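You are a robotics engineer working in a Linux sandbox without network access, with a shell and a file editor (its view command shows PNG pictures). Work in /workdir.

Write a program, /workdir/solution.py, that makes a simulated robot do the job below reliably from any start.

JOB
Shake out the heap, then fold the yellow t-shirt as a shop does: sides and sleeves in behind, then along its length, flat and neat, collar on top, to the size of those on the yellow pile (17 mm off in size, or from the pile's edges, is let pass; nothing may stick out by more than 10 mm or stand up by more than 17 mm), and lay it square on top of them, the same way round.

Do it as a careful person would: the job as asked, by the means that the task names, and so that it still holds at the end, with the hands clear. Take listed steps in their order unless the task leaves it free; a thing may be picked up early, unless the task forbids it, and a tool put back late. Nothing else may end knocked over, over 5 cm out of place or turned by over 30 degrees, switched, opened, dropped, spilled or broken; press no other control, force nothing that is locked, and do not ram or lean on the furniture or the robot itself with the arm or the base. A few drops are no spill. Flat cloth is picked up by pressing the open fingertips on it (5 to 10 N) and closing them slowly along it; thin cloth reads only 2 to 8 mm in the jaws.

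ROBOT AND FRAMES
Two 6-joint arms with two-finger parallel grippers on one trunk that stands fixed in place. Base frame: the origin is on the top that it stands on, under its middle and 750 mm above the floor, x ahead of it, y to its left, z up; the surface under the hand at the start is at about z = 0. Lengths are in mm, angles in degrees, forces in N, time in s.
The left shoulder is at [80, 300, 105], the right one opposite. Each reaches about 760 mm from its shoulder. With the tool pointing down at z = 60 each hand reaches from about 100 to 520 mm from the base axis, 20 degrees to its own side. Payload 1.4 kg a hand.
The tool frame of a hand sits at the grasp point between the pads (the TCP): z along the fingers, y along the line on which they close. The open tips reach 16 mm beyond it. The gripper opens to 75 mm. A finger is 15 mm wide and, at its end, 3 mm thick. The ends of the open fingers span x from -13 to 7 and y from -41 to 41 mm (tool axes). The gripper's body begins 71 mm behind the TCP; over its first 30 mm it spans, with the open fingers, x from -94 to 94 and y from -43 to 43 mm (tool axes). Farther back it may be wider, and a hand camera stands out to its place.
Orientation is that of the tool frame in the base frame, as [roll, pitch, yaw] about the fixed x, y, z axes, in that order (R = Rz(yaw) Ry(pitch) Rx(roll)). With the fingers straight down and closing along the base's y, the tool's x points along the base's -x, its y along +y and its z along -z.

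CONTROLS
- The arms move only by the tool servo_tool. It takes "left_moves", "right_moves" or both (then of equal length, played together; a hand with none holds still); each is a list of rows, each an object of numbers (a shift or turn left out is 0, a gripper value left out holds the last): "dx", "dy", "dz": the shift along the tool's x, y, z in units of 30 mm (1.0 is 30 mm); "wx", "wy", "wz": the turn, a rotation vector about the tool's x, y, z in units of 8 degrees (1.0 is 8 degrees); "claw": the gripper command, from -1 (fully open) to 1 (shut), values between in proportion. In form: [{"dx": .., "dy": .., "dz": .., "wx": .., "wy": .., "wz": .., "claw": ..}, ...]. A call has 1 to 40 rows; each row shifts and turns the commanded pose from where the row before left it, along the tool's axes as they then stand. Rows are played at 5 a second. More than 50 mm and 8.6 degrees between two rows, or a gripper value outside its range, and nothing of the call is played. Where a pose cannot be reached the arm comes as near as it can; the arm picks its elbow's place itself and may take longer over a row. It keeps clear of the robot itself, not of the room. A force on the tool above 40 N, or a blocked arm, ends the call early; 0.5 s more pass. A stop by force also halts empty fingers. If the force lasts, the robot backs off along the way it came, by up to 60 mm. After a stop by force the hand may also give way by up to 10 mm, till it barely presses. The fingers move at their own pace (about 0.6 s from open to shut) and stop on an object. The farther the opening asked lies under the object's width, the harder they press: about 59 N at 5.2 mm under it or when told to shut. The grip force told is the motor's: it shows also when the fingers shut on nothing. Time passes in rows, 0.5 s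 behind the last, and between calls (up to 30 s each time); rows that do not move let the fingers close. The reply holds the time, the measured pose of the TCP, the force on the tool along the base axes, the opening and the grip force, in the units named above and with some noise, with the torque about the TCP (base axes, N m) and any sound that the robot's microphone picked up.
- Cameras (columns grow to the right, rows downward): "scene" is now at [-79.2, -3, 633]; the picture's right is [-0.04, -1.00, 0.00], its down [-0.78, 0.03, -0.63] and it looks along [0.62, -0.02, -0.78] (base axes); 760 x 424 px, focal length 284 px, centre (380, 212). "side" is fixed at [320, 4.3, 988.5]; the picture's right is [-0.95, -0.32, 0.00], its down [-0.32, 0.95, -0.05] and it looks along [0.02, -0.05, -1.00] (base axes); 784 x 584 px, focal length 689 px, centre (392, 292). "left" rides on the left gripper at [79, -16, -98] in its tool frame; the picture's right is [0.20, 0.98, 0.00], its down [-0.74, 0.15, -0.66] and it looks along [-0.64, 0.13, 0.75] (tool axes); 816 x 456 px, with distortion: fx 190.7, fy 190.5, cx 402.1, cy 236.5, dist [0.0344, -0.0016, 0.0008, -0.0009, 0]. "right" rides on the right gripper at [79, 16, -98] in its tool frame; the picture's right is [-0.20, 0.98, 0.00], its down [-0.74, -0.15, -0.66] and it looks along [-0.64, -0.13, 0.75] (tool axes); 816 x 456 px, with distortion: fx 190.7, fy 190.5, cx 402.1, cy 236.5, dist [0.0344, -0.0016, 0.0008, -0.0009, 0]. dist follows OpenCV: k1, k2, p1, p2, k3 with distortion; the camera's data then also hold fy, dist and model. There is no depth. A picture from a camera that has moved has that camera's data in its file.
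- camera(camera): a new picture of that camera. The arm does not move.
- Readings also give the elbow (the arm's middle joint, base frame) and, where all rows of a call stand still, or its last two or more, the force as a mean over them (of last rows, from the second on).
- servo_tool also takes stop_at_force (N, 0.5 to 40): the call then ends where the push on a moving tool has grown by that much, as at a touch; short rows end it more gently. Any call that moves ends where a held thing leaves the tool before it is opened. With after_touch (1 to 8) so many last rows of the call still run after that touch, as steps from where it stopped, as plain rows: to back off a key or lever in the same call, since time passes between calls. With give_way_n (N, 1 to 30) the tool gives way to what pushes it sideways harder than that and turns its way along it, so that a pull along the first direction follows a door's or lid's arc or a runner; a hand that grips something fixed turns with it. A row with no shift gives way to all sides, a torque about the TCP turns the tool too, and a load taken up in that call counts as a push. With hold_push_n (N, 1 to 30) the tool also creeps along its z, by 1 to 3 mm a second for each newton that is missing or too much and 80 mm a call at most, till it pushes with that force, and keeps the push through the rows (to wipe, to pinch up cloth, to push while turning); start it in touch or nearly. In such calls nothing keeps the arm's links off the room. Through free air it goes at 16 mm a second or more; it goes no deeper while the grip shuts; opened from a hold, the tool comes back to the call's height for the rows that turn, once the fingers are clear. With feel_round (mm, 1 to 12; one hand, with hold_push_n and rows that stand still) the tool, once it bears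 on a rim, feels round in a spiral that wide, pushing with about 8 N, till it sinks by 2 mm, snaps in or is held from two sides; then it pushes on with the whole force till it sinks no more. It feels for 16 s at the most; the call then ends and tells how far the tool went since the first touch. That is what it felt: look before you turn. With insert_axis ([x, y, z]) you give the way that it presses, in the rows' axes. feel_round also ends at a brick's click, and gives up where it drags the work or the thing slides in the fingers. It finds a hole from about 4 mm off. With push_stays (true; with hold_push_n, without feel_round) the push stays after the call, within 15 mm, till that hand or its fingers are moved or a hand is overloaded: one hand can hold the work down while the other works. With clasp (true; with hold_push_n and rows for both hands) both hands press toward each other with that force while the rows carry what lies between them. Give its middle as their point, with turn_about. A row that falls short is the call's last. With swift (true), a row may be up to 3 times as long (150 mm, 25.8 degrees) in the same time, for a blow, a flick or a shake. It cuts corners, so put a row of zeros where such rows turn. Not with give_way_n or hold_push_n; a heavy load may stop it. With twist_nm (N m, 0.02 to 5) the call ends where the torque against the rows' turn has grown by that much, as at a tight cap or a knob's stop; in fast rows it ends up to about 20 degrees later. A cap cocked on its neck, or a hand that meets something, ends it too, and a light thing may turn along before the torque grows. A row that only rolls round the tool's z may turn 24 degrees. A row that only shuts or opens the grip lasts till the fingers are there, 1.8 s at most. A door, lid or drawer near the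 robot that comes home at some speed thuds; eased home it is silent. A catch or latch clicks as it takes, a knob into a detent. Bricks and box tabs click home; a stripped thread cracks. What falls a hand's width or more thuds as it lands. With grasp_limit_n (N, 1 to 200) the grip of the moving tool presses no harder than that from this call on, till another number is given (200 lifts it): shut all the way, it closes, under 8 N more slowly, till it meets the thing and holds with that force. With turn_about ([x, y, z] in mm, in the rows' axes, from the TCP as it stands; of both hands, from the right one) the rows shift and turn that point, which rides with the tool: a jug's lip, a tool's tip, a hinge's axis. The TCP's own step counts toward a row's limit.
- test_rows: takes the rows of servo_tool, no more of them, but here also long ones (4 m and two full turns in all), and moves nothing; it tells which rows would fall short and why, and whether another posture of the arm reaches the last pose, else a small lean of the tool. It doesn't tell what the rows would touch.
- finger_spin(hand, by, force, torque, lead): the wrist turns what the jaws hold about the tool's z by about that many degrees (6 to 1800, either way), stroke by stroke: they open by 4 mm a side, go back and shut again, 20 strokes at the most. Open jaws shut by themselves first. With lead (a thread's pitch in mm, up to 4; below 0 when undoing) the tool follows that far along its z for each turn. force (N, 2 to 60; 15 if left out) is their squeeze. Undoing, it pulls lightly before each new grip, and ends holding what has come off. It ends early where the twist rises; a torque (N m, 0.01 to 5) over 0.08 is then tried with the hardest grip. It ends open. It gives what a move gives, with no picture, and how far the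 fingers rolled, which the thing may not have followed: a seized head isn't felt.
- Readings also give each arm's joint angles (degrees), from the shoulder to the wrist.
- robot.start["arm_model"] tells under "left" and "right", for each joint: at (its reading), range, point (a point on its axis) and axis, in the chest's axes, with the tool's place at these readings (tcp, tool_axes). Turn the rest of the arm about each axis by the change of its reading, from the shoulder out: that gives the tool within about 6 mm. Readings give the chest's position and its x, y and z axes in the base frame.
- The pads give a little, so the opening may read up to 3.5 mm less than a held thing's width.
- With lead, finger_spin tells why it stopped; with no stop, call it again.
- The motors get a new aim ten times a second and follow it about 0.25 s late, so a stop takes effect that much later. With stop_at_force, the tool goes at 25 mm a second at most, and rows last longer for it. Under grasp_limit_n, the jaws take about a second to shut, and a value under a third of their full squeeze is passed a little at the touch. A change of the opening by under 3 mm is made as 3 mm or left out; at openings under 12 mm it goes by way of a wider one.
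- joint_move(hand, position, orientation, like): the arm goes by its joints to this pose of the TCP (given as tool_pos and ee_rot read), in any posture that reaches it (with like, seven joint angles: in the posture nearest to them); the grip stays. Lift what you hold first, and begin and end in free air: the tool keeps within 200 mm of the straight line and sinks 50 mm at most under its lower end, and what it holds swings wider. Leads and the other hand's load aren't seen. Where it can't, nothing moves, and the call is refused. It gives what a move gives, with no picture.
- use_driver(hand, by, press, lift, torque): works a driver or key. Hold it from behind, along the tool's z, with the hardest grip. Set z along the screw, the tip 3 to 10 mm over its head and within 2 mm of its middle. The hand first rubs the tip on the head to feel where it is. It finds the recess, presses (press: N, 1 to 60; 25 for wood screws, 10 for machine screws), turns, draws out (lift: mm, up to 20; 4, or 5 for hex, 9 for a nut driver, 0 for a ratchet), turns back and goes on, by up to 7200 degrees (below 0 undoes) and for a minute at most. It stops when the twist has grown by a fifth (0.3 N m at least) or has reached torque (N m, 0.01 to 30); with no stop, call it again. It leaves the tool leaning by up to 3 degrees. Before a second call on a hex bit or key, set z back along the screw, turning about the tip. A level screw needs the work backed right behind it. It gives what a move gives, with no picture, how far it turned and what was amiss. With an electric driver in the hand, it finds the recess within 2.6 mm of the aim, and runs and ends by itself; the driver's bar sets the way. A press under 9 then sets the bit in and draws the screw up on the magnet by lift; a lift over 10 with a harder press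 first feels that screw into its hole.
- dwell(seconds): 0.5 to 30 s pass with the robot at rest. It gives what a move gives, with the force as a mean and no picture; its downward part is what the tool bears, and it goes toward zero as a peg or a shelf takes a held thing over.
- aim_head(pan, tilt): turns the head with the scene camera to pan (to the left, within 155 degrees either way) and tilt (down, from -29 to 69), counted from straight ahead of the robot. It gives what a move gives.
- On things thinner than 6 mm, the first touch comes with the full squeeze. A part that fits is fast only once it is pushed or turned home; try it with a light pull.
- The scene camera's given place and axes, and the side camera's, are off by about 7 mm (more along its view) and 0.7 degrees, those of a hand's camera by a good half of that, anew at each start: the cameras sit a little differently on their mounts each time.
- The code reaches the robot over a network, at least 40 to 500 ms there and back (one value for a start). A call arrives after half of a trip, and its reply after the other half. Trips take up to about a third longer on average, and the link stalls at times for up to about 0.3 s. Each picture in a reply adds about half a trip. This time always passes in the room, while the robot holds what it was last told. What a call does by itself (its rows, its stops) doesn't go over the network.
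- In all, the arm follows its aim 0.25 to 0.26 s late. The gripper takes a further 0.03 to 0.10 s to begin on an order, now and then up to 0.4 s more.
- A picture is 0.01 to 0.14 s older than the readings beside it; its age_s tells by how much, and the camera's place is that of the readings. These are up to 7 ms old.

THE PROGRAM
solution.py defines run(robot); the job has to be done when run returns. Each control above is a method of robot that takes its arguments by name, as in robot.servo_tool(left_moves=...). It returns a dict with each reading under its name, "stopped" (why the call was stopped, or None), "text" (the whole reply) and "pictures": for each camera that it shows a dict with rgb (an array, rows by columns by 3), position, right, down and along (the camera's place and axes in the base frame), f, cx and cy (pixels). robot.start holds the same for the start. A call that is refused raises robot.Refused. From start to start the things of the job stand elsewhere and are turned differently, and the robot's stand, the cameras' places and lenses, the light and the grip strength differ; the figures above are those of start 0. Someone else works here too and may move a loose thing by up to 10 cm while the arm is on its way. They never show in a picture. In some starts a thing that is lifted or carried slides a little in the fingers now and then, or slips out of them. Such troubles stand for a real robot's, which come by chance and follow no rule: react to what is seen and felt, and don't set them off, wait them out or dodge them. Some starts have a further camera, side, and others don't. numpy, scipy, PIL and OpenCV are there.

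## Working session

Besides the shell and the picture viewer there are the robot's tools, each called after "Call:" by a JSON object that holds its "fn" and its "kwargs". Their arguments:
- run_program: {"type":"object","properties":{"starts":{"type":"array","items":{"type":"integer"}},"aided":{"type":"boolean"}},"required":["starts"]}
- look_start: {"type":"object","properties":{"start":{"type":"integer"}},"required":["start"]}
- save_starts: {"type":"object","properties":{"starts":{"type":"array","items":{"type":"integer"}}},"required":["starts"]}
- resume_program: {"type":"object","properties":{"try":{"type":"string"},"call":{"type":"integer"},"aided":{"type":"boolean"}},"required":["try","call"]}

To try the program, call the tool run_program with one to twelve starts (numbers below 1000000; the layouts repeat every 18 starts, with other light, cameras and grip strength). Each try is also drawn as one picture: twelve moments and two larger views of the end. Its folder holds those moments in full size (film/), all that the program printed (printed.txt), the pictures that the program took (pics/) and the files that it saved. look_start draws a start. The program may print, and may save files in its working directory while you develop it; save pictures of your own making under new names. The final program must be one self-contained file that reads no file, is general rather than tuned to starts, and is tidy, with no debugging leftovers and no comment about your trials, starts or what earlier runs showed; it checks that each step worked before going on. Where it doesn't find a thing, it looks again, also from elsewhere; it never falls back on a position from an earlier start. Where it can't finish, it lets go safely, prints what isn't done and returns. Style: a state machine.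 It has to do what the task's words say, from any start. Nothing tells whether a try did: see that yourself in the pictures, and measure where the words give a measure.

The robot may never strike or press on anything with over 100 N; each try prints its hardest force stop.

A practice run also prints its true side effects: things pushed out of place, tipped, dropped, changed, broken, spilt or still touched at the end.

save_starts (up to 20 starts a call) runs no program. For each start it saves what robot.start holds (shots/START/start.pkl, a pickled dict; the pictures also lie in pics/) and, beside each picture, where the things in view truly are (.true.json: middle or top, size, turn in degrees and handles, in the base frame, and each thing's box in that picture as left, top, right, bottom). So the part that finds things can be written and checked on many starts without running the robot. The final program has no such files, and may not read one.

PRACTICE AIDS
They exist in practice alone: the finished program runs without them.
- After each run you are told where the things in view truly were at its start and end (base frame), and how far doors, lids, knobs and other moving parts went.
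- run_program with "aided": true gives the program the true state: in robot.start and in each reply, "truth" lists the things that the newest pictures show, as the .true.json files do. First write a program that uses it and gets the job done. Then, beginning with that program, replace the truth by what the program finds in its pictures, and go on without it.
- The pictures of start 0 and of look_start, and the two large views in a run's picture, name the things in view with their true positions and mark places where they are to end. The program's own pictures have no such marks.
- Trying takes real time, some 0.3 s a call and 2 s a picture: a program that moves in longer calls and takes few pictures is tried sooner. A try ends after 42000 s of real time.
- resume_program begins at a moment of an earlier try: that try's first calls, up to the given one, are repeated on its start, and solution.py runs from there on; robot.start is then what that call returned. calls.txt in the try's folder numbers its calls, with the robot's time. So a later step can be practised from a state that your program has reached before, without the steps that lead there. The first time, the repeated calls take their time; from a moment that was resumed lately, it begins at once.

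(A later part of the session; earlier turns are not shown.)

```bash
cd /workdir && cat src/e_job.py
```

```text
# ------------------------------------------------------------------ the job

PARKED, BESIDE = (310.0, -395.0), (372.0, -215.0)
ROUNDED_EDGES = (8.0, 6.0)
FOLD_ALLOWANCE, TAPER, CUFF = 9.0, 0.058, 310.0
HOLD_LEAN = 24.0
MOST_REGRIPS, TIME_LIMIT = 14, 1500.0


class Spoilt(Trouble):
    """The shirt does not lie as a state needs it; it has to be shaken out anew."""


class Job(Skills):
    """The state machine. A state looks, checks what it finds, acts, and returns the next state."""

    def __init__(self, robot):
        super().__init__(robot)
        self.holder, self.holds_end, self.turned, self.regrips = "left", False, False, 0
        self.half_span, self.drape, self.spreads = 0.0, None, 0
        self.hem = self.shirt = self.strip = None
        self.sides_open = []
        self.far_offset, self.pile_offset = dict(self.offset), dict(self.offset)

    def survey(self):
        self.edges = table_edges([self.look(pan, 52) for pan in (45, 0, -45)])
        self.arms.walls = [edge for edge in self.edges if abs(wrap(bearing(edge[0]) - 150)) < 90]
        return self.park_tray

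    def park_tray(self):
        """Slides the tray out of the room that the spread shirt needs."""
        found = self.find_pile()[1]
        self.pile_size = np.array([found.length, found.width]) + ROUNDED_EDGES
        if self.work.local(self.pile.box(*self.pile_size / 2 + TRAY_MARGIN))[:, 1].max() < -250:
            return self.grab_heap
        self.slide_tray(self.work.moved(*PARKED))
        return self.park_tray

    # Shaking out

    def find_heap(self):
        for aside in (15, -25, 55):
            try:
                return lying(self.look_at_shirt(54, aside), Frame((0, 0)), (80, 640), (-480, 640), (55.0,), 4.0).core()
            except Trouble:
                continue
        raise Trouble("the heap is not seen")

    def grab_heap(self):
        arms = self.arms
        arms.move([self.rest(high=True)])
        place = self.find_heap()
        hand = "left" if place[1] > -130 else "right"
        arms.move([Leg({hand: arms.goal(hand, at(place, 230.0))}), Leg({hand: Goal(gap=OPEN_GAP)})])
        place = place + lying(self.picture(hand), Frame(place), (-190, 190), (-190, 190), (55.0,), 4.0).core()
        for z in (76.0, 40.0, 4.0):
            arms.move([Leg({hand: Goal(gap=OPEN_GAP)}), Leg({hand: arms.goal(hand, at(place, z + 70))}),
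                       Leg({hand: arms.goal(hand, at(place, z))}, pace=30), Leg({hand: Goal(gap=0.0)}, rows=2)])
            if arms.opening(hand) > 0.7:
                self.holder, self.holds_end, self.regrips = hand, False, 0
                return self.hang
        raise Trouble("the fingers got no hold of the heap")

    def dangling(self, hands, u, v, z):
        """A leg for the holder, at v on its own side, and for the other hand next to it."""
        places = {hand: (v, z) if hand == self.holder else (v - 130, max(z - 80, 50)) for hand in hands}
        return Leg({hand: self.arms.goal(hand, self.work.point(u, SIDE[self.holder] * v, z))
                    for hand, (v, z) in places.items()})

    def take_lowest(self, hands, keep):
        """Trails the lowest tip of the hanging shirt on the table, and has the hand that is not the holder take it."""
        side, taker = SIDE[self.holder], OTHER[self.holder]
        length = np.clip(self.arms.tcp(self.holder)[2] - self.look_at_hanging(hands).extent(1)[0], 200, 525)
        keep = keep and length > (390 if len(hands) == 1 else 225)
        start = np.array([250.0, -80.0 if len(hands) == 1 else -10.0])
        legs = [self.dangling(hands, *start + share * ([425, 210] - start), max(length + z, 60))
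                for share, z in ((0.0, 25), (0.62, -65), (1.0, -200))]
        letting_go = [hand for hand in hands if hand == taker or not keep]
        if not keep:
            legs.append(self.dangling(hands, 410, 200, 70))
        if letting_go:
            legs += self.release(letting_go, 45) + [self.rest(letting_go)]
        self.arms.move(legs)
        self.take(lambda scene: self.tip_spot(taker, lying(scene, self.work, (120, 480), (-220, 220)), (-1, -0.7 * side)))
        self.holder, self.holds_end = taker, True
        return self.stretch if keep else self.hang

    def hang(self):
        """Hangs the shirt from one hand and shakes it. What hangs lowest is a corner of the hem or a cuff."""
        hands, other = [self.holder], OTHER[self.holder]
        self.count_regrip()
        self.arms.move([Leg(self.shifted(hands, 60 * UP)),
                        Leg({**self.dangling(hands, 330, 40, 220).goals, **self.rest([other]).goals}),
                        self.dangling(hands, 330, 20, 550)])
        self.shake(hands)
        return self.take_lowest(hands, self.holds_end)

    def stretch(self):
        """Pulls the shirt taut between the hands and shakes it."""
        lift = Leg({hand: Goal(by=np.array([0, SIDE[hand] * 25 * (self.arms.pos[OTHER[hand]][2] > 40), 70]))
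                    for hand in HANDS if self.arms.pos[hand][2] < 40})
        self.arms.move([lift, self.abreast(380, 130, 240), self.abreast(400, 130, 490)])
        self.half_span = self.tauten(255)
        self.shake(HANDS)
        self.drape = self.look_at_hanging(HANDS)
        return self.choose_regrip

    def count_regrip(self):
        self.regrips += 1
        if self.regrips > MOST_REGRIPS:
            raise Spoilt("the shirt does not come open")

    def choose_regrip(self):
        """Where a whole edge hangs below, both hands take its corners; else one hand takes the lowest tip."""
        drape = self.drape
        self.count_regrip()
        self.turned, self.spreads = False, 0
        if drape.depth > 175 + 3.5 * abs(drape.tilt) and 225 < drape.breadth < 335 and drape.overhang < 45:
            return self.lay_lower_edge
        apex = drape.tip((0, -1), 10.0)[0]
        if drape.depth < 300 and abs(apex) > 40:
            self.holder = "right" if apex > 0 else "left"
        return self.untwist if drape.depth < 130 and self.half_span < 190 else self.trade

    def untwist(self):
        """One hand lets go of a shirt that is wound round itself."""
        self.arms.move([Leg({OTHER[self.holder]: Goal(gap=45.0)}, rows=3)])
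        return self.hang

    def trade(self):
        """The holder keeps its grip, and the other hand gives up its own for the lowest tip."""
        self.arms.move([self.dangling(HANDS, 350, 65, 520)])
        self.shake(HANDS)
        return self.take_lowest(HANDS, True)

    def lay_lower_edge(self):
        """Levels the lower edge of the hanging shirt, and lays it on the table toward the robot."""
        half, rise = (self.half_span - 14) * direction(-np.clip(self.drape.tilt, -30, 30))
        self.arms.move([self.abreast(255, half, 460, rise=rise), Leg({}, rows=3)])
        drape = self.look_at_hanging(HANDS)
        v, z = turn2(drape.tilt) @ [drape.middle, -drape.depth]
        v, depth = np.clip(-v, -50, 50), np.clip(-z, 200, 430)
        self.arms.move([self.abreast(u, half, depth + z, v, rise=rise) for u, z in ((262, 42), (365, -20), (435, -115))]
                       + [self.abreast(400, min(half, 165), 50, v)] + self.release(HANDS, 40, 80) + [self.rest()])
        self.hem = self.work.moved(295, 0)
        return self.take_hem

    def turn_over(self):
        """Sets the hem down turned by a right angle, so that each hand can take the other's corner."""
        way_down = ((380, 20, 450, -45), (365, 50, 380, -80), (345, 25, 220, -88), (315, -55, 40, -98))
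        self.arms.move([self.abreast(u, self.half_span, z, v, turn) for u, v, z, turn in way_down]
                       + self.release(HANDS, 40, 80) + [self.rest()])
        self.hem, self.turned = self.work.moved(313, -62, 80), True
        return self.take_hem

    def hem_corners(self, scene):
        """The spots on the near edge of the cloth, just inside its corners, at which the fingers close across it."""
        shape = lying(scene, self.hem, (-130, 130), (-250, 250))
        left, right = (shape.tip((-1.7, side)) for side in (1, -1))
        turn = bearing(left - right) - 90
        if np.linalg.norm(left - right) < 200 or abs(turn) > 40:
            raise Spoilt("the hem does not lie open")
        frame = self.hem.moved(*(left + right) / 2, turn)
        shape = lying(scene, frame, (-90, 90), (-260, 260))
        wishes = {}
        for hand in HANDS:
            side = SIDE[hand]
            v = shape.edge(1, side, 10, 36)[0]
            u = shape.edge(0, -1, *sorted([v - 30 * side, v - 6 * side]))[0]
            wishes[hand] = (u + 5, v - 13 * side, -90 * side)
        self.half_span = (wishes["left"][1] - wishes["right"][1]) / 2
        return self.spots(frame, wishes, 34.0)

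    def take_hem(self):
        """Shakes the shirt by the corners of its near edge, and tells whether that is the hem, with the print to the robot."""
        self.take(self.hem_corners)
        log('=   hem half', I(self.half_span))
        if not 118 < self.half_span < 165:
            return self.stretch
        half = self.half_span = max(self.half_span + 4, 140)
        self.arms.move([Leg(self.shifted(HANDS, 70 * UP)), self.along_hem(380, half - 8, 240, 45),
                        self.along_hem(420, half, 490, 82)])
        self.shake(HANDS)
        self.drape = self.look_at_hanging(HANDS)
        depths, print_depth = self.drape.depths(), self.drape.print_depth()
        if max(depths) < 320 or min(depths) < 230 or (print_depth is not None and print_depth < 180):
            return self.choose_regrip
        return self.turn_over if print_depth is None and not self.turned else self.spread

    def spread(self):
        """Draws the shirt out over the table's edge, so that it lies face down with its hem toward the robot."""
        half = self.half_span
        dip = [self.along_hem(u, half, z, lean) for u, z, lean in ((330, 450, 80), (450, 330, 70), (575, 215, 55))]
        self.arms.move(dip + [self.along_hem(590, half, 460, 80), self.along_hem(590, half, 440, 78, rows=3),
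                              self.along_hem(272, half, 118, 20, 62), self.along_hem(158, half - 2, 24, 20, 52, pace=30)]
                       + self.release(HANDS, 24, 70) + [self.rest()])
        self.hem, self.spreads = self.work.moved(152, 0), self.spreads + 1
        return self.check_spread

    def check_spread(self):
        """The shirt has to lie face down, open and square to the robot, with both sleeves out."""
        shirt = Spread(self.look_at_shirt(), self.hem)
        reach = min(SIDE[hand] * shirt.shape.tip((0, SIDE[hand]))[1] for hand in HANDS) - shirt.half
        log('=   spread', I([shirt.length, shirt.half, *[SIDE[hand] * shirt.shape.tip((0, SIDE[hand]))[1] for hand in HANDS], shirt.frame.heading]), I(shirt.frame.origin))
        self.turned = shirt.shape.print_area < 1500
        if self.turned and shirt.half > 142 and reach > 12 and abs(wrap(shirt.frame.heading - self.work.heading)) < 7:
            self.shirt, self.sides_open = shirt.frame, list(HANDS)
            return self.fold_side
        if self.spreads > 2:
            raise Spoilt("the shirt does not lie flat")
        return self.take_hem

    # Folding

    def fold_side(self):
        """Turns one side in, by its cuff and its corner of the hem together."""
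        own = self.sides_open[0]
        side, gap = SIDE[own], 30.0
        outward = side * direction(self.shirt.heading + 90)

        def cuff_and_corner(scene):
            shape = lying(scene, self.shirt, (-40, 500), (-290, 290))
            border = shape.border(1, side, 220, 440)
            outer = border[side * border[:, 1] > (side * border[:, 1]).max() - 32]
            u, v = outer[len(outer) // 2]
            near = max(22.0, 150 - self.work.local(self.shirt.place([0, 150 * side]))[0])
            corner = shape.edge(1, side, near - 12, near + 18)[0]
            wishes = {own: (u, v - 8 * side, 0.0), OTHER[own]: (near, corner - 6 * side, 0.0)}
            return self.spots(self.shirt, wishes, gap, 20.0)

        ends = {}
        for hand, spot in self.take(cuff_and_corner).items():
            u, v = self.shirt.local(spot.xy)
            flap = side * v - (self.pile_size[1] / 2 + FOLD_ALLOWANCE + TAPER * (u - CUFF))
            place = self.shirt.place([u + 2 * TAPER * flap - 4 * (hand != own), v - 2 * side * flap]) + self.offset[hand]
            ends[hand] = at(place, 28.0), spot.att + at(18 * outward, 0.0)
        self.far_offset[own] = self.offset[own]
        self.arms.move(self.arcs(ends, 0.92))
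        self.check_grip(HANDS)
        self.arms.move(self.smooth_off(bearing(-outward)) + [self.rest()])
        self.sides_open.pop(0)
        return self.fold_side if self.sides_open else self.fold_length

    def hem_ends(self, scene):
        """The spots on the hem of the strip, just inside its sides."""
        strip = self.strip = Spread(scene, self.shirt, 8.0)
        log('=   strip', I([strip.length, strip.half, strip.frame.heading]), I(strip.frame.origin), [I([strip.shape.edge(1, side, u, u + 50)[0] for side in (1, -1)]) for u in (10, 110, 210, 320)])
        if abs(2 * strip.half + 16 - self.pile_size[1]) > 25:
            raise Spoilt("the sides are not folded in as they should be")
        self.shirt, spots = strip.frame, {}
        for hand in HANDS:
            side = SIDE[hand]
            v = side * max(side * strip.shape.edge(1, side, 14, 50)[0] - 12, 66)
            u = strip.shape.edge(0, -1, *sorted([v - 22 * side, v]))[0] + 5
            spots[hand] = Spot(strip.frame.place([u, v]), facing(strip.frame, hand, 97, 7, 30), 36.0)
        return spots

    def shoulder_corner(self, hand, frame):
        """Where the side edge and the shoulder end of the strip lie, as a hand that is over them sees it."""
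        side = SIDE[hand]
        shape = lying(self.picture(hand), frame, (200, 440), sorted([10 * side, 160 * side]), (7.0,))
        v = shape.edge(1, side, 250, 285)[0]
        return np.array([shape.edge(0, 1, *sorted([v - 45 * side, v - 15 * side]))[0], v])

    def gripped_at(self, frame, pull):
        """Where across a frame each hand holds the cloth, and a little farther out to keep it taut."""
        return {hand: frame.local(self.arms.tcp(hand)[:2] - self.offset[hand])[1] + pull * SIDE[hand] for hand in HANDS}

    def fold_length(self):
        """Takes the hem, with the sides that are turned in on it, and lays it on the shoulders."""
        self.take(self.hem_ends, heights=(4.0, 10.0))
        frame, across = self.shirt, self.gripped_at(self.shirt, 4.0)

        def carried(u, z, forward):
            return Leg({hand: Goal(at(frame.place([u, across[hand]]) + self.offset[hand], z),
                                   facing(frame, hand, 97, forward, 30)) for hand in HANDS}, pace=35)

        legs = [carried(16, 60, 8), carried(24, 150, 4), carried(28, 237, 4)]
        self.offset = dict(self.far_offset)
        self.arms.move(legs + [carried(120, 185, 8), carried(205, 125, 5), carried(235, 80, -3)])
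        self.check_grip(HANDS)
        self.side()
        corners = {hand: self.shoulder_corner(hand, Frame(frame.origin + self.offset[hand], frame.heading)) for hand in HANDS}
        log('=   corners', I(corners['left']), I(corners['right']), 'across', I(list(across.values())))
        for hand, (u, v) in corners.items():
            across[hand] += np.clip(v - self.strip.shape.edge(1, SIDE[hand], 310, 350)[0], -20, 20)
        end = np.clip(np.mean([u for u, v in corners.values()]) - 36, 255, 370)
        self.arms.move([carried(end - 14, 70, 0), carried(end, 48, 0)] + self.smooth_off(frame.heading) + [self.rest()])
        self.shirt = frame.moved(end - 50, 0, 180)
        return self.check_folded

    def check_folded(self):
        bundle = Folded(self.look_at_shirt(), self.shirt, (4.0, 16.0))
        log('=   bundle', I([bundle.length, bundle.width, bundle.frame.heading]), I(bundle.frame.origin), 'pile', I(self.pile_size))
        self.shirt = bundle.frame
        return self.fetch_tray

    # Stacking

    def fetch_tray(self):
        """Slides the tray next to the folded shirt, where both hands reach the pile."""
        self.find_pile()
        edge = self.work.local(self.shirt.box(*self.pile_size / 2))[:, 1].min()
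        target = self.work.moved(BESIDE[0], min(BESIDE[1], edge - 12 - TRAY_MARGIN - self.pile_size[1] / 2))
        if np.linalg.norm(self.pile.origin - target.origin) < 20 and abs(wrap(self.pile.heading - target.heading)) < 8:
            return self.sight_pile
        self.slide_tray(target)
        return self.fetch_tray

    def sight_pile(self):
        """Has each hand's camera find the bare pile, from where that hand will let go of the shirt."""
        scene, pile = self.find_pile()
        hover, spots = PILE_TOP + 55, {}
        for hand in HANDS:
            xy = pile.frame.place([pile.length / 2 - 15, SIDE[hand] * (pile.width / 2 - 14)])
            att = self.arms.leaned_clear(hand, at(xy + self.offset[hand], hover), pitched(pile.frame, hand, HOLD_LEAN, 8),
                                         radial(hand, xy))
            spots[hand] = Spot(xy, att, 42.0)
        self.sight(spots, scene, hover, (14.0, PILE_TOP - 6))
        self.pile_offset, self.offset = self.offset, dict(self.far_offset)
        self.arms.move([Leg(self.shifted(HANDS, 70 * UP)), self.rest()])
        return self.stack

    def fold_ends(self, scene):
        """The spots at which one finger gets under the fold and the other comes down on it."""
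        self.shirt = Folded(scene, self.shirt, (4.0, 16.0)).frame
        frame, spots = self.shirt.moved(0, 0, 180), {}
        shape = lying(scene, frame, (-170, 170), (-150, 150), (5.0, 14.0))
        for hand in HANDS:
            v = shape.edge(1, SIDE[hand], -85, -45)[0] - 15 * SIDE[hand]
            u = shape.edge(0, -1, *sorted([v - 20 * SIDE[hand], v]))[0] - 2
            spots[hand] = Spot(frame.place([u, v]), pitched(frame, hand, HOLD_LEAN, 35), 42.0)
            log('=   fold end', I([u, v]))
        return spots

    def stack(self):
        """Lifts the shirt by its fold, and draws it onto the pile from the collar's end, face up."""
        arms = self.arms
        self.take(self.fold_ends, hover=62.0, heights=(5.0, 14.0))
        self.peek(True)
        frame, half = self.shirt.moved(0, 0, 180), self.pile_size[0] / 2
        across = self.gripped_at(frame, 9.0)
        log('=   across', I(list(across.values())))

        def holding(frame, offsets, u, z, pitch, pace=35):
            return Leg({hand: Goal(at(frame.place([u, across[hand]]) + offsets[hand], z),
                                   pitched(frame, hand, HOLD_LEAN, pitch)) for hand in HANDS}, pace=pace)

        lift = ((-95, 55, 30, 25), (-20, 170, 30), (10, 285, 45))
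        arms.move([holding(frame, self.offset, *step) for step in lift])
        self.peek(True)
        arms.move([holding(self.pile, self.pile_offset, -half - 10, 285, 58, 28)])
        self.check_grip(HANDS)
        self.side()
        way_down = ((-half - 5, 252, 52, 18), (-half + 60, 228, 42, 25), (10, 185, 28, 30), (half - 62, 125, 15, 30),
                    (half - 30, 82, 12, 15))
        arms.move([holding(self.pile, self.pile_offset, *step) for step in way_down])
        self.check_grip(HANDS)
        self.peek(True)
        arms.move(self.smooth_off(self.pile.heading) + [self.rest(high=True)])
        return self.check_stack

    def check_stack(self):
        self.look(bearing(self.pile.origin + [80, 0]), 54)
        self.inspect()
        return self.return_tray

    def return_tray(self):
        if self.home is not None:
            self.slide_tray(self.home)
        self.arms.move([self.rest(high=True)])
        return None

    # Running

    def recover(self, state, trouble, failures):
        print(f"{state.__name__}: {trouble}")
        in_the_air = state in (self.hang, self.stretch, self.trade, self.lay_lower_edge, self.turn_over, self.take_hem,
                               self.spread)
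        holding = self.holding_hands()
        if in_the_air and len(holding) == 1 and not isinstance(trouble, Spoilt):
            self.holder = holding[0]
            return self.hang
        self.let_go()
        if isinstance(trouble, Spoilt) or in_the_air or failures % 3 == 0:
            return self.park_tray
        return state

    def run(self):
        state, failures = self.survey, {}
        while state is not None and self.arms.reading["t"] < TIME_LIMIT:
            try:
                state = self.step(state)
            except (Trouble, self.robot.Refused) as trouble:
                failures[state] = failures.get(state, 0) + 1
                state = self.recover(state, trouble, failures[state])

    def step(self, state):
        return state()
```

```bash
cd /workdir && cat src/c_vision.py; cat devx.py
```

```text
# ------------------------------------------------------------------ seeing

PILE_TOP, RIM_TOP, TRAY_MARGIN = 46.0, 22.0, 25.0


class Frame:
    """A place on the table with a heading: u runs along the heading, v to its left."""

    def __init__(self, origin, heading=0.0):
        self.origin, self.heading = np.array(origin[:2], float), float(heading)

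    def place(self, uv):
        return self.origin + np.asarray(uv, float) @ turn2(self.heading).T

    def local(self, xy):
        return (np.asarray(xy, float)[..., :2] - self.origin) @ turn2(self.heading)

    def point(self, u, v, z):
        return at(self.place([u, v]), z)

    def moved(self, u, v, turn=0.0):
        return Frame(self.place([u, v]), self.heading + turn)

    def box(self, half_length, half_width):
        return self.place(np.array([[1, 1], [1, -1], [-1, -1], [-1, 1]]) * [half_length, half_width])


def raster(first, second, step):
    return np.stack(np.meshgrid(np.arange(*first, step), np.arange(*second, step), indexing="ij"), -1)


def raised(xy, z):
    return np.concatenate([xy, np.broadcast_to(z, xy.shape[:-1])[..., None]], -1)


def pieces(mask, least=1):
    """The connected pieces of a mask, the largest first."""
    labels, _ = ndimage.label(mask)
    sizes = np.bincount(labels.ravel())[1:]
    return [labels == k + 1 for k in np.argsort(-sizes)[:8] if sizes[k] >= least]


class View:
    """A picture, sorted by colour into yellow cloth (with its print), wood and dark things."""

    def __init__(self, picture):
        self.picture = picture
        self.position = np.array(picture["position"], float)
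        self.axes = np.array([picture["right"], picture["down"], picture["along"]], float)
        rgb = cv2.GaussianBlur(picture["rgb"][..., :3].astype(np.float32), (0, 0), 0.7) + 6
        warmth, redness = np.log(rgb[..., 0] / rgb[..., 2]), np.log(rgb[..., 0] / rgb[..., 1])
        self.light = rgb.mean(-1)
        vivid = warmth[warmth > 0.85]
        level = np.clip(np.median(vivid) - 0.33, 0.6, 0.9) if vivid.size > 300 else 0.72
        yellow = ndimage.binary_opening((warmth > level) & (redness < 0.6 * warmth), np.ones((2, 2)))
        self.wood = (warmth > level - 0.55) & (warmth < level - 0.1) & (redness < 0.3 * warmth + 0.04)
        if yellow.any():
            sheen = (warmth > level - 0.24) & (redness > np.median(redness[yellow]) - 0.09) & (redness < 0.6 * warmth)
            yellow = ndimage.binary_dilation(yellow, iterations=4, mask=sheen)
        self.dark = (warmth < level - 0.45) & (self.light < 0.8 * np.median(self.light[self.wood | yellow]))
        self.ink = ((warmth < level - 1.15) | (redness > np.maximum(0.6, 0.75 * warmth))) & (self.light > 20)
        holes, _ = ndimage.label(ndimage.binary_fill_holes(yellow) & ~yellow)
        self.print = np.isin(holes, np.setdiff1d(holes[self.ink], 0))
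        self.cloth = yellow | self.print

    def pixels(self, points):
        p = self.picture
        x, y, z = np.moveaxis((points - self.position) @ self.axes.T, -1, 0)
        x, y = x / np.maximum(z, 1e-3), y / np.maximum(z, 1e-3)
        k1, k2, p1, p2, k3 = p["dist"] if p.get("dist") is not None else np.zeros(5)
        r2 = np.minimum(x * x + y * y, 9.0)
        scale = 1 + r2 * (k1 + r2 * (k2 + r2 * k3))
        u = p["cx"] + p["f"] * (x * scale + 2 * p1 * x * y + p2 * (r2 + 2 * x * x))
        v = p["cy"] + (p.get("fy") or p["f"]) * (y * scale + p1 * (r2 + 2 * y * y) + 2 * p2 * x * y)
        return np.where((z > 1)[..., None], np.clip(np.stack([u, v], -1) - 0.5, -9e3, 9e3), -9e3).astype(np.float32)

    def sample(self, image, points):
        pixels = self.pixels(points).reshape(len(points), -1, 2)
        return cv2.remap(image.astype(np.float32), pixels, None, cv2.INTER_LINEAR).reshape(points.shape[:-1])

    def shows(self, mask, points):
        return self.sample(mask, points) > 0.5

    def covers(self, points):
        return self.shows(np.ones_like(self.light), points)

    def ignore(self, points):
        """Takes no cloth from the part of the picture that these points span."""
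        if ((points - self.position) @ self.axes[2]).min() > 20:
            spanned = np.zeros(self.light.shape, np.uint8)
            cv2.fillConvexPoly(spanned, cv2.convexHull(np.round(self.pixels(points)).astype(np.int32)), 1)
            self.cloth, self.print = self.cloth & (spanned == 0), self.print & (spanned == 0)


class Shape:
    """A silhouette as a mask on a raster, with ways to measure its outline."""

    def __init__(self, mask, grid, marked=None):
        self.mask, self.grid = mask, grid
        self.step = grid[1, 0, 0] - grid[0, 0, 0]
        self.points = grid[mask]
        self.area = len(self.points) * self.step ** 2
        self.marks = grid[mask & marked] if marked is not None else grid[:0, 0]
        self.print_area = len(self.marks) * self.step ** 2

    def extent(self, axis):
        return self.points[:, axis].min(), self.points[:, axis].max()

    def tip(self, way, depth=4.0):
        """The point that lies farthest in a direction."""
        along = self.points @ unit(way)
        outer = self.points[along > along.max() - depth]
        middle = outer[np.argmin(np.linalg.norm(outer - np.median(outer, 0), axis=1))]
        return middle + (along.max() - middle @ unit(way)) * unit(way)

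    def core(self):
        """The middle of the part that lies deepest inside."""
        depth = ndimage.distance_transform_edt(np.pad(self.mask, 1))[1:-1, 1:-1]
        return self.grid[pieces(depth > 0.6 * depth.max())[0]].mean(0)

    def inward(self, point, reach=45.0):
        """The direction from a point of the outline into the cloth near it."""
        return unit(self.points[np.linalg.norm(self.points - point, axis=1) < reach].mean(0) - point)

    def border(self, axis, sign, low, high):
        """The outermost points along an axis, for the stretch of the other axis from low to high."""
        mask, grid = (self.mask, self.grid) if axis == 1 else (self.mask.T, self.grid.swapaxes(0, 1))
        mask, grid = (mask[:, ::-1], grid[:, ::-1]) if sign > 0 else (mask, grid)
        lines = np.flatnonzero(mask.any(1) & (grid[:, 0, 1 - axis] >= low) & (grid[:, 0, 1 - axis] <= high))
        if len(lines) < 3:
            raise Trouble("an edge is not where it was expected")
        return grid[lines, mask[lines].argmax(1)] + sign * self.step / 2 * np.eye(2)[axis]

    def edge(self, axis, sign, low, high):
        """A straight edge: its place at the middle of the stretch, and its slope."""
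        points = self.border(axis, sign, low, high)
        along, across = points[:, 1 - axis] - (low + high) / 2, points[:, axis]
        half = len(points) // 2
        slope = np.median((across[-half:] - across[:half]) / (along[-half:] - along[:half]))
        return float(np.median(across - slope * along)), float(slope)


class Drape(Shape):
    """The silhouette of cloth that hangs from a height, as v and z, and the straight line that its lower edge follows."""

    def __init__(self, mask, grid, marked, top):
        super().__init__(mask, grid, marked)
        self.top = top

        def band(tilt, low, high):
            v, z = ((self.points - [0, top]) @ turn2(tilt)).T
            bottom = np.percentile(z, 0.3)
            return v[(z >= bottom + low) & (z < bottom + high)], -bottom

        self.tilt = max(np.arange(-40.0, 41.0, 2.0), key=lambda tilt: len(band(tilt, 0, 32)[0]))
        edge, self.depth = band(self.tilt, 0, 32)
        self.breadth = 6.0 * len(np.unique(np.round(edge / 6)))
        self.middle = (edge.min() + edge.max()) / 2
        self.overhang = np.ptp(band(self.tilt, 0, 110)[0]) - self.breadth

    def depths(self):
        """How far down the cloth reaches, at some places near its middle."""
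        return np.array([self.top - self.points[abs(self.points[:, 0] - v) < 8, 1].min(initial=self.top)
                         for v in np.arange(-100, 101, 40)])

    def print_depth(self):
        """How far down the print hangs, or None where it does not show."""
        return self.top - self.marks[:, 1].mean() if self.print_area > 2000 else None


def lying(view, frame, u_range, v_range, heights=(4.0,), step=2.0):
    """The largest piece of cloth in a part of a frame; of a thick thing, what shows at all the heights."""
    grid = raster(u_range, v_range, step)
    mask = np.all([view.shows(view.cloth, raised(frame.place(grid), z)) for z in heights], 0)
    found = pieces(mask, 3000 / step ** 2)
    if not found:
        raise Trouble("no cloth is seen on the table")
    return Shape(found[0], grid, view.shows(view.print, raised(frame.place(grid), max(heights))))


def hanging(view, frame, v_range, top):
    """The cloth that hangs in the upright plane u = 0 of a frame, as v and height."""
    grid = raster(v_range, (-40.0, top), 3.0)
    points = raised(frame.place(grid[..., :1] * [0, 1]), grid[..., 1])
    found = [piece for piece in pieces(view.shows(view.cloth, points), 400) if grid[piece][:, 1].max() > top - 90]
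    if not found:
        raise Trouble("no cloth hangs from the hand")
    return Drape(found[0], grid, view.shows(view.print, points), top)


def table_edges(views):
    """The four edges of the table top, each as its outward normal and its distance from the origin."""
    grid = raster((-900.0, 900.0), (-900.0, 900.0), 6.0)
    radius, floor = np.linalg.norm(grid, axis=-1), raised(grid, 0.0)
    seen = np.any([view.covers(floor) for view in views], 0) & (radius < 900)
    wood = ndimage.binary_opening(np.any([view.shows(view.wood, floor) for view in views], 0) & seen, np.ones((5, 5)))
    top = np.any([piece & (radius[piece].min() < 480) for piece in pieces(wood, 300)] + [radius < 20], 0)
    rim = top & ~ndimage.binary_erosion(top) & ndimage.binary_erosion(seen, iterations=3)
    if rim.sum() < 100:
        raise Trouble("the table top is not seen")

    def edge_along(heading):
        inner, outer = np.percentile(grid[top][::5] @ direction(heading), [93, 100])
        counts, bins = np.histogram(grid[rim] @ direction(heading), np.arange(inner, outer + 16, 4))
        counts = np.convolve(counts, [1, 1, 1], "same")
        return counts.max(), bins[counts.argmax()] + 5 if counts.max() > 25 else outer

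    heading = max(np.arange(-60.0, 30.0), key=lambda angle: sum(edge_along(angle + 90 * k)[0] ** 2 for k in range(4)))
    return [(direction(heading + 90 * k), float(edge_along(heading + 90 * k)[1])) for k in range(4)]


class Folded:
    """A folded shirt: its frame (at its middle, heading from the collar to the fold), length and width."""

    def __init__(self, view, frame, heights):
        for _ in range(3):
            shape = lying(view, frame, (-170, 170), (-150, 150), heights, 1.5)
            (near, far), (right, left) = shape.extent(0), shape.extent(1)
            middle = (left + right) / 2
            sides = [shape.edge(1, sign, 0.7 * near + 0.3 * far, 0.1 * near + 0.9 * far) for sign in (1, -1)]
            fold = shape.edge(0, 1, middle - 0.33 * (left - right), middle + 0.33 * (left - right))
            self.length, self.width = fold[0] - near, sides[0][0] - sides[1][0]
            turn = np.degrees(np.arctan((sides[0][1] + sides[1][1]) / 2))
            frame = frame.moved((fold[0] + near) / 2, (sides[0][0] + sides[1][0]) / 2, turn)
        self.frame, self.shape = frame, shape


class Spread:
    """A shirt that lies with its hem toward the robot: its frame (at the hem's middle), length and half width."""

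    def __init__(self, view, frame, height=4.0):
        for _ in range(3):
            shape = lying(view, frame, (-70, 520), (-290, 290), (height,))
            hem = shape.edge(0, -1, -55, 55)[0]
            (left, left_slope), (right, right_slope) = (shape.edge(1, sign, hem + 40, hem + 220) for sign in (1, -1))
            self.length, self.half = shape.extent(0)[1] - hem, (left - right) / 2
            turn = np.degrees(np.arctan((left_slope + right_slope) / 2))
            frame = frame.moved(hem + 130, (left + right) / 2, turn).moved(-130, 0)
        self.frame, self.shape = frame, lying(view, frame, (-70, 520), (-290, 290), (height,))


def pile_guess(view):
    """The rough frame of the yellow pile: the piece of cloth with a print on it and a dark tray round it."""
    grid = raster((0.0, 760.0), (-760.0, 760.0), 4.0)
    cloth = view.shows(view.cloth, raised(grid, PILE_TOP - 4)) & view.shows(view.cloth, raised(grid, RIM_TOP))
    dark, marked = view.shows(view.dark, raised(grid, RIM_TOP)), view.shows(view.print, raised(grid, PILE_TOP))
    for piece in pieces(cloth, 25000 / 16):
        away = ndimage.distance_transform_edt(~piece) * 4
        if dark[(away > 6) & (away < 18)].mean() > 0.3 and (piece & marked).sum() > 80:
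            middle, _, angle = cv2.minAreaRect(grid[piece].astype(np.float32))
            fold_way = bearing(grid[piece & marked].mean(0) - middle)
            return Frame(middle, fold_way + wrap(4 * (angle - fold_way)) / 4)
    return None
import time, os, builtins, glob, pickle, traceback
for _f in sorted(glob.glob('/workdir/src/[a-z]_*.py')): exec(compile(open(_f).read(),_f,'exec'))
np.set_printoptions(precision=1, suppress=True, linewidth=200)
def log(*a):
    with open('log.txt','a') as f: builtins.print(*a,file=f)
def variant(): return int(os.getcwd().split('start')[-1].split('_')[0])
def I(v): return np.round(v).astype(int).tolist()
class Spy:
    """logs every call of the robot"""
    def __init__(s,robot): s._r=robot; s.start=robot.start; s.Refused=robot.Refused; s.t0=time.time(); s.truth=robot.start.get('truth'); s.tag=''; s.arms=None; s.n=0; s.cpu=0; s.t=0
    def thing(s,name):
        for t in s.truth or []:
            if t['name']==name: return t
    def shirt(s): return s.thing('yellow t-shirt')
    def __getattr__(s,name):
        f=getattr(s._r,name)
        def g(**k):
            cpu=time.process_time()-s.cpu; r=f(**k); s.n+=1; s.cpu=time.process_time(); s.t=r.get('t',s.t)
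            if r.get('truth'): s.truth=r['truth']
            o=f" #{s.n} [{time.time()-s.t0:.0f}s t={r.get('t','')}] {'' if name=='servo_tool' else name} {k.get('camera','')}{s.tag} {r['stopped'] or ''}"; s.tag=''
            if name=='servo_tool':
                for h in HANDS:
                    if h+'_moves' in k:
                        p=np.array(r[h+'_tool_pos']); o+=f" | {h[0]}{len(k[h+'_moves'])} {I(p)}"+(f" e{I(p-s.arms.pos[h])} a{I(s.arms.att[h])}" if s.arms else '')+f" F{I(r[h+'_wrist_force'])} g{r[h+'_finger_gap']}/{r[h+'_grip_force']:.0f}"
                ex=[l for l in r['text'].split('\n') if not l.startswith(('stops so far','t:','left_','right_','chest','head pan','left joints allow','right joints allow'))]
                if ex: o+="\n   >> "+" / ".join(ex)[:400]
            t=s.shirt()
            if t and name=='camera' and k['camera'] in ('scene','side'): o+=f" {I(t['own_corners'])} n{I(t['neck'])} open {t['lies_open']} top {t['top_z']}"
            log(o.replace(', ',',')); return r
        return g
def slot(n):
    """a distinct number for each of the runs started together"""
    for i in range(n):
        try:
            os.close(os.open(f'/workdir/slots/{i}',os.O_CREAT|os.O_EXCL)); return i
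        except FileExistsError: pass
    return 0

class Stop(Exception): pass
SIDE_AFTER=('check_spread','fold_length','check_folded','check_stack')
class Dev(Job):
    """the job with logging; stops before a named state or after so many troubles"""
    stop_at=None; max_troubles=3; limit=330; unfold_limit=1e9
    def __init__(s,robot):
        r=Spy(robot); super().__init__(r); r.arms=s.arms; s.r=r; s.troubles=0
    def step(s,state):
        n=state.__name__; log(f'= {n} t={s.r.t} #{s.r.n}')
        if n in SIDE_AFTER: s.side()
        if n==s.stop_at or s.r.t>s.limit or (s.r.t>s.unfold_limit and n in ('hang','trade','grab_heap')): raise Stop()
        return state()
    def side(s):
        try: s.r.camera(camera='side')
        except s.r.Refused: pass
    def peek(s,hands=False):
        s.side(); s.r.camera(camera='scene')
        if hands: s.r.camera(camera='left'); s.r.camera(camera='right')
    def recover(s,state,trouble,k):
        log('= TROUBLE',type(trouble).__name__,trouble,'| line',[f.name for f in traceback.extract_tb(trouble.__traceback__)][3:]); s.troubles+=1
        if s.troubles>=s.max_troubles: raise Stop()
        return super().recover(state,trouble,k)
    def look_at_hanging(s,hands):
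        sh=super().look_at_hanging(hands); log(f'=   hang area {sh.area/1000:.0f}k print {sh.print_area:.0f} at {I(sh.marks.mean(0)) if len(sh.marks) else None} depths {I(sh.depths())} half {s.half_span:.0f} tilt/dep/w/over/mid {I([sh.tilt,sh.depth,sh.breadth,sh.overhang,sh.middle])}'); return sh
    def match(s,hand,scene,xy,z):
        super().match(hand,scene,xy,z); log(f'    match {hand} {I(xy)} offset {I(s.offset[hand])}')
    def go(s,first=None):
        if first: s.survey=getattr(s,first)
        try: s.run()
        except Stop: log('= STOP')
        except Exception: log('= CRASH',traceback.format_exc())
        log(f'= END t={s.r.t} real {time.time()-s.r.t0:.0f}')
def resumed(robot,pile=(337,-446,6)):
    j=Dev(robot); j.pile=Frame(pile[:2],pile[2]); j.pile_size=np.array([224,186.])
    j.edges=[(direction(a),o) for a,o in ((0,555),(90,425),(180,200),(-90,900))]; j.arms.walls=j.edges[1:3]
    return j
def guarded(f):
    def g(robot):
        try: f(robot)
        except Exception: log('= CRASH',traceback.format_exc())
    return g
def resumed_from(robot,run):
    """a Dev whose table edges and pile come from the pictures of an earlier run"""
    import sys; sys.path.insert(0,'/workdir')
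    from vis import load
    j=Dev(robot); fs=sorted(glob.glob(f'/workdir/runs/{run}/pics/*_scene.png')); fs=[f for f in fs if '000_' not in f]
    j.edges=table_edges([View(load(f)) for f in fs[:3]]); j.arms.walls=[e for e in j.edges if abs(wrap(bearing(e[0])-150))<90]
    n=sum(l.startswith('= park_tray') for l in open(f'/workdir/runs/{run}/log.txt'))
    for k,f in enumerate(fs[3:3+min(n,2)]):
        v=View(load(f)); g=pile_guess(v); found=Folded(v,g,(PILE_TOP-6,RIM_TOP)); j.pile=found.frame; j.pile_size=np.array([found.length+4,found.width])
        if k==0 and n>1: j.home=j.pile
    log('edges',[(round(bearing(e[0])),e[1]) for e in j.edges],'pile',I(j.pile.origin),round(j.pile.heading),j.pile_size)
    return j
```

```bash
cd /workdir && cat solution.py; ls runs/053*; cut -c1-260 runs/053_start139/log.txt | tail -75
```

```text
exec(open('/workdir/devx.py').read())
@guarded
def run(robot):
    j=resumed_from(robot,'046_start139'); j.limit=420; j.max_troubles=1; j.stop_at='return_tray'
    j.pile_size=np.array([227,188.]); j.half_span=145
    j.go('spread')
calls.txt
film
film.png
log.txt
pics
printed.txt
solution.py
 #30 [280s t=] camera side  [[399,-17,61],[382,24,75],[396,-10,11],[387,-39,13]] n[463,11,2] open 0.29 top 88.0
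 #31 [282s t=] camera left 
 #32 [285s t=] camera right 
=   corners [326, 99] [340, -79] across [59, -63]
 #33 [305s t=172.1]    | l22 [330,323,231] e[0,3,1] a[26,2,4] F[1,-1,0] g22.0/0 | r22 [331,-320,230] e[1,0,0] a[26,-2,-4] F[3,0,3] g22.3/0
= check_folded t=172.1 #33
 #34 [306s t=] camera side  [[447,0,4],[458,39,10],[398,-9,10],[391,-37,9]] n[463,11,2] open 0.26 top 45.0
 #35 [306s t=] camera scene  [[447,0,4],[458,39,10],[398,-9,10],[391,-37,9]] n[463,11,2] open 0.26 top 45.0
=   bundle [207, 180, 183] [355, 17] pile [227, 188]
= fetch_tray t=172.1 #35
 #36 [307s t=174.1]    | l5 [268,323,398] e[-2,3,-2] a[62,6,5] F[0,0,-2] g22.0/0 | r5 [271,-322,398] e[1,-2,-2] a[62,-6,-5] F[0,0,-3] g22.3/0
 #37 [308s t=175.8] aim_head  
 #38 [309s t=] camera scene  [[447,0,4],[458,39,10],[398,-9,10],[391,-37,9]] n[463,11,2] open 0.26 top 45.0
 #39 [311s t=179.3]    | r12 [334,-557,66] e[-1,1,0] a[12,19,11] F[-5,5,-2] g22.3/0
 #40 [311s t=] camera right 
 #41 [312s t=180.9]    | r4 [336,-555,26] e[2,-1,1] a[9,18,11] F[-1,0,2] g22.3/0
 #42 [313s t=181.9]    | r2 [333,-548,22] e[-1,1,-3] a[9,18,11] F[-3,4,0] g7.8/7
 #43 [317s t=184.9]    | r12 [389,-356,23] e[12,-13,-3] a[0,16,0] F[1,-1,-1] g4.9/29
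 #44 [319s t=185.9]    | r2 [378,-343,22] e[13,-13,-4] a[0,16,0] F[3,-2,-1] g4.9/29
 #45 [320s t=187.6]    | r5 [378,-364,151] e[1,-1,1] a[10,16,0] F[-2,1,-1] g15.7/0
= fetch_tray t=187.6 #45
 #46 [321s t=189.6]    | l7 [268,324,398] e[-2,4,-2] a[62,6,5] F[0,-1,-1] g22.0/0 | r7 [270,-322,399] e[0,-2,-1] a[62,-6,-5] F[1,-2,-3] g15.7/0
 #47 [322s t=191.0] aim_head  
 #48 [323s t=] camera scene  [[447,0,4],[458,39,10],[398,-9,10],[391,-37,9]] n[463,11,2] open 0.26 top 45.0
= sight_pile t=191.0 #48
 #49 [323s t=192.1]    | l1 [268,324,398] e[-2,4,-2] a[62,6,5] F[0,0,0] g22.0/0 | r1 [269,-322,401] e[-1,-2,1] a[62,-6,-5] F[1,0,0] g15.7/0
 #50 [324s t=193.2] aim_head  
 #51 [324s t=] camera scene  [[447,0,4],[458,39,10],[398,-9,10],[391,-37,9]] n[463,11,2] open 0.26 top 45.0
 #52 [326s t=196.9]    | l14 [474,-144,105] e[3,5,4] a[20,-37,-90] F[2,0,1] g41.5/0 | r14 [473,-308,104] e[2,-1,3] a[7,24,94] F[-2,1,0] g41.8/0
 #53 [327s t=] camera left 
    match left [460, -146] offset [15, -20]
 #54 [328s t=] camera right 
    match right [465, -293] offset [16, -12]
 #55 [330s t=201.0]    | l14 [330,324,230] e[0,4,0] a[26,2,4] F[0,-1,-1] g41.5/0 | r14 [331,-321,231] e[1,-1,1] a[26,-2,-4] F[3,2,3] g41.8/0
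= stack t=201.0 #55
 #56 [331s t=202.4] aim_head  
 #57 [332s t=] camera scene  [[447,0,4],[458,39,10],[398,-9,10],[391,-37,9]] n[463,11,2] open 0.26 top 45.0
=   fold end [-104, 74]
=   fold end [-103, -74]
 #58 [334s t=206.3]    | l15 [261,84,64] e[3,1,2] a[34,-24,-95] F[0,-5,1] g41.5/0 | r15 [265,-74,66] e[3,1,4] a[32,27,100] F[0,0,2] g41.8/0
 #59 [335s t=] camera left 
    match left [248, 86] offset [14, -15]
 #60 [336s t=] camera right 
    match right [256, -62] offset [9, 0]
 #61 [350s t=209.2]   stopped in row 8 (left hand): the force on the tool passed its limit at 44 N (the readings are from after the stop); the commanded pose is now the measured one | l8 [261,76,40] e[0,5,31] a[34,-24,-95] F[-2,2,1] g41.5/0 | r8 [267,-63,29] e
   >> stopped in row 8 (left hand): the force on the tool passed its limit at 44 N (the readings are from after the stop); the commanded pose is now the measured one
=   retry a move ended short of its goal
 #62 [364s t=213.4]    | l17 [334,319,222] e[4,-1,-8] a[21,2,4] F[-2,0,-2] g30.4/0 | r17 [331,-320,224] e[1,0,-6] a[26,-2,-4] F[-2,0,-3] g29.6/0
 #63 [365s t=] camera scene  [[447,0,4],[458,39,10],[398,-9,10],[391,-37,9]] n[463,11,2] open 0.26 top 44.0
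=   fold end [-105, 74]
=   fold end [-105, -74]
 #64 [367s t=217.6]    | l16 [247,83,58] e[1,-2,-4] a[31,-20,-94] F[0,-2,1] g42.6/0 | r16 [254,-61,62] e[0,2,0] a[31,27,101] F[-1,1,0] g42.6/0
 #65 [368s t=] camera left 
    match left [246, 85] offset [14, -14]
 #66 [369s t=] camera right 
    match right [254, -63] offset [10, 0]
 #67 [379s t=220.4]   stopped in row 8 (left hand): the force on the tool passed its limit at 49 N (the readings are from after the stop); the commanded pose is now the measured one | l8 [257,72,40] e[-2,0,31] a[34,-24,-94] F[-3,2,5] g42.3/0 | r8 [264,-62,29] 
   >> stopped in row 8 (left hand): the force on the tool passed its limit at 49 N (the readings are from after the stop); the commanded pose is now the measured one
=   retry a move ended short of its goal
 #68 [393s t=224.6]    | l17 [333,320,221] e[3,0,-9] a[21,2,4] F[-4,-1,-5] g30.4/0 | r17 [333,-321,225] e[3,-1,-5] a[26,-2,-4] F[-3,1,-4] g29.6/0
 #69 [393s t=] camera scene  [[447,0,4],[458,39,10],[398,-9,10],[391,-37,9]] n[463,11,2] open 0.26 top 44.0
=   fold end [-106, 74]
=   fold end [-104, -74]
 #70 [396s t=228.8]    | l16 [247,84,58] e[1,-2,-4] a[31,-20,-95] F[2,-2,0] g42.3/0 | r16 [256,-61,61] e[1,1,-1] a[32,27,100] F[-2,-2,-1] g41.8/0
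 #71 [396s t=] camera left 
    match left [246, 86] offset [14, -14]
 #72 [397s t=] camera right 
    match right [255, -62] offset [10, 0]
 #73 [408s t=231.5]   stopped in row 8 (left hand): the force on the tool passed its limit at 54 N (the readings are from after the stop); the commanded pose is now the measured one | l8 [256,73,40] e[-3,1,31] a[34,-24,-95] F[-1,2,4] g42.3/0 | r8 [265,-61,29] 
   >> stopped in row 8 (left hand): the force on the tool passed its limit at 54 N (the readings are from after the stop); the commanded pose is now the measured one
=   retry a move ended short of its goal
 #74 [422s t=235.7]    | l17 [334,320,221] e[4,0,-9] a[21,2,4] F[-3,-1,-3] g30.2/0 | r17 [332,-320,225] e[2,0,-5] a[26,-2,-4] F[-3,-1,-2] g29.6/0
= TROUBLE Trouble a move ended short of its goal | line ['take', 'pinch', 'move', 'play']
= STOP
= END t=235.7 real 422
```

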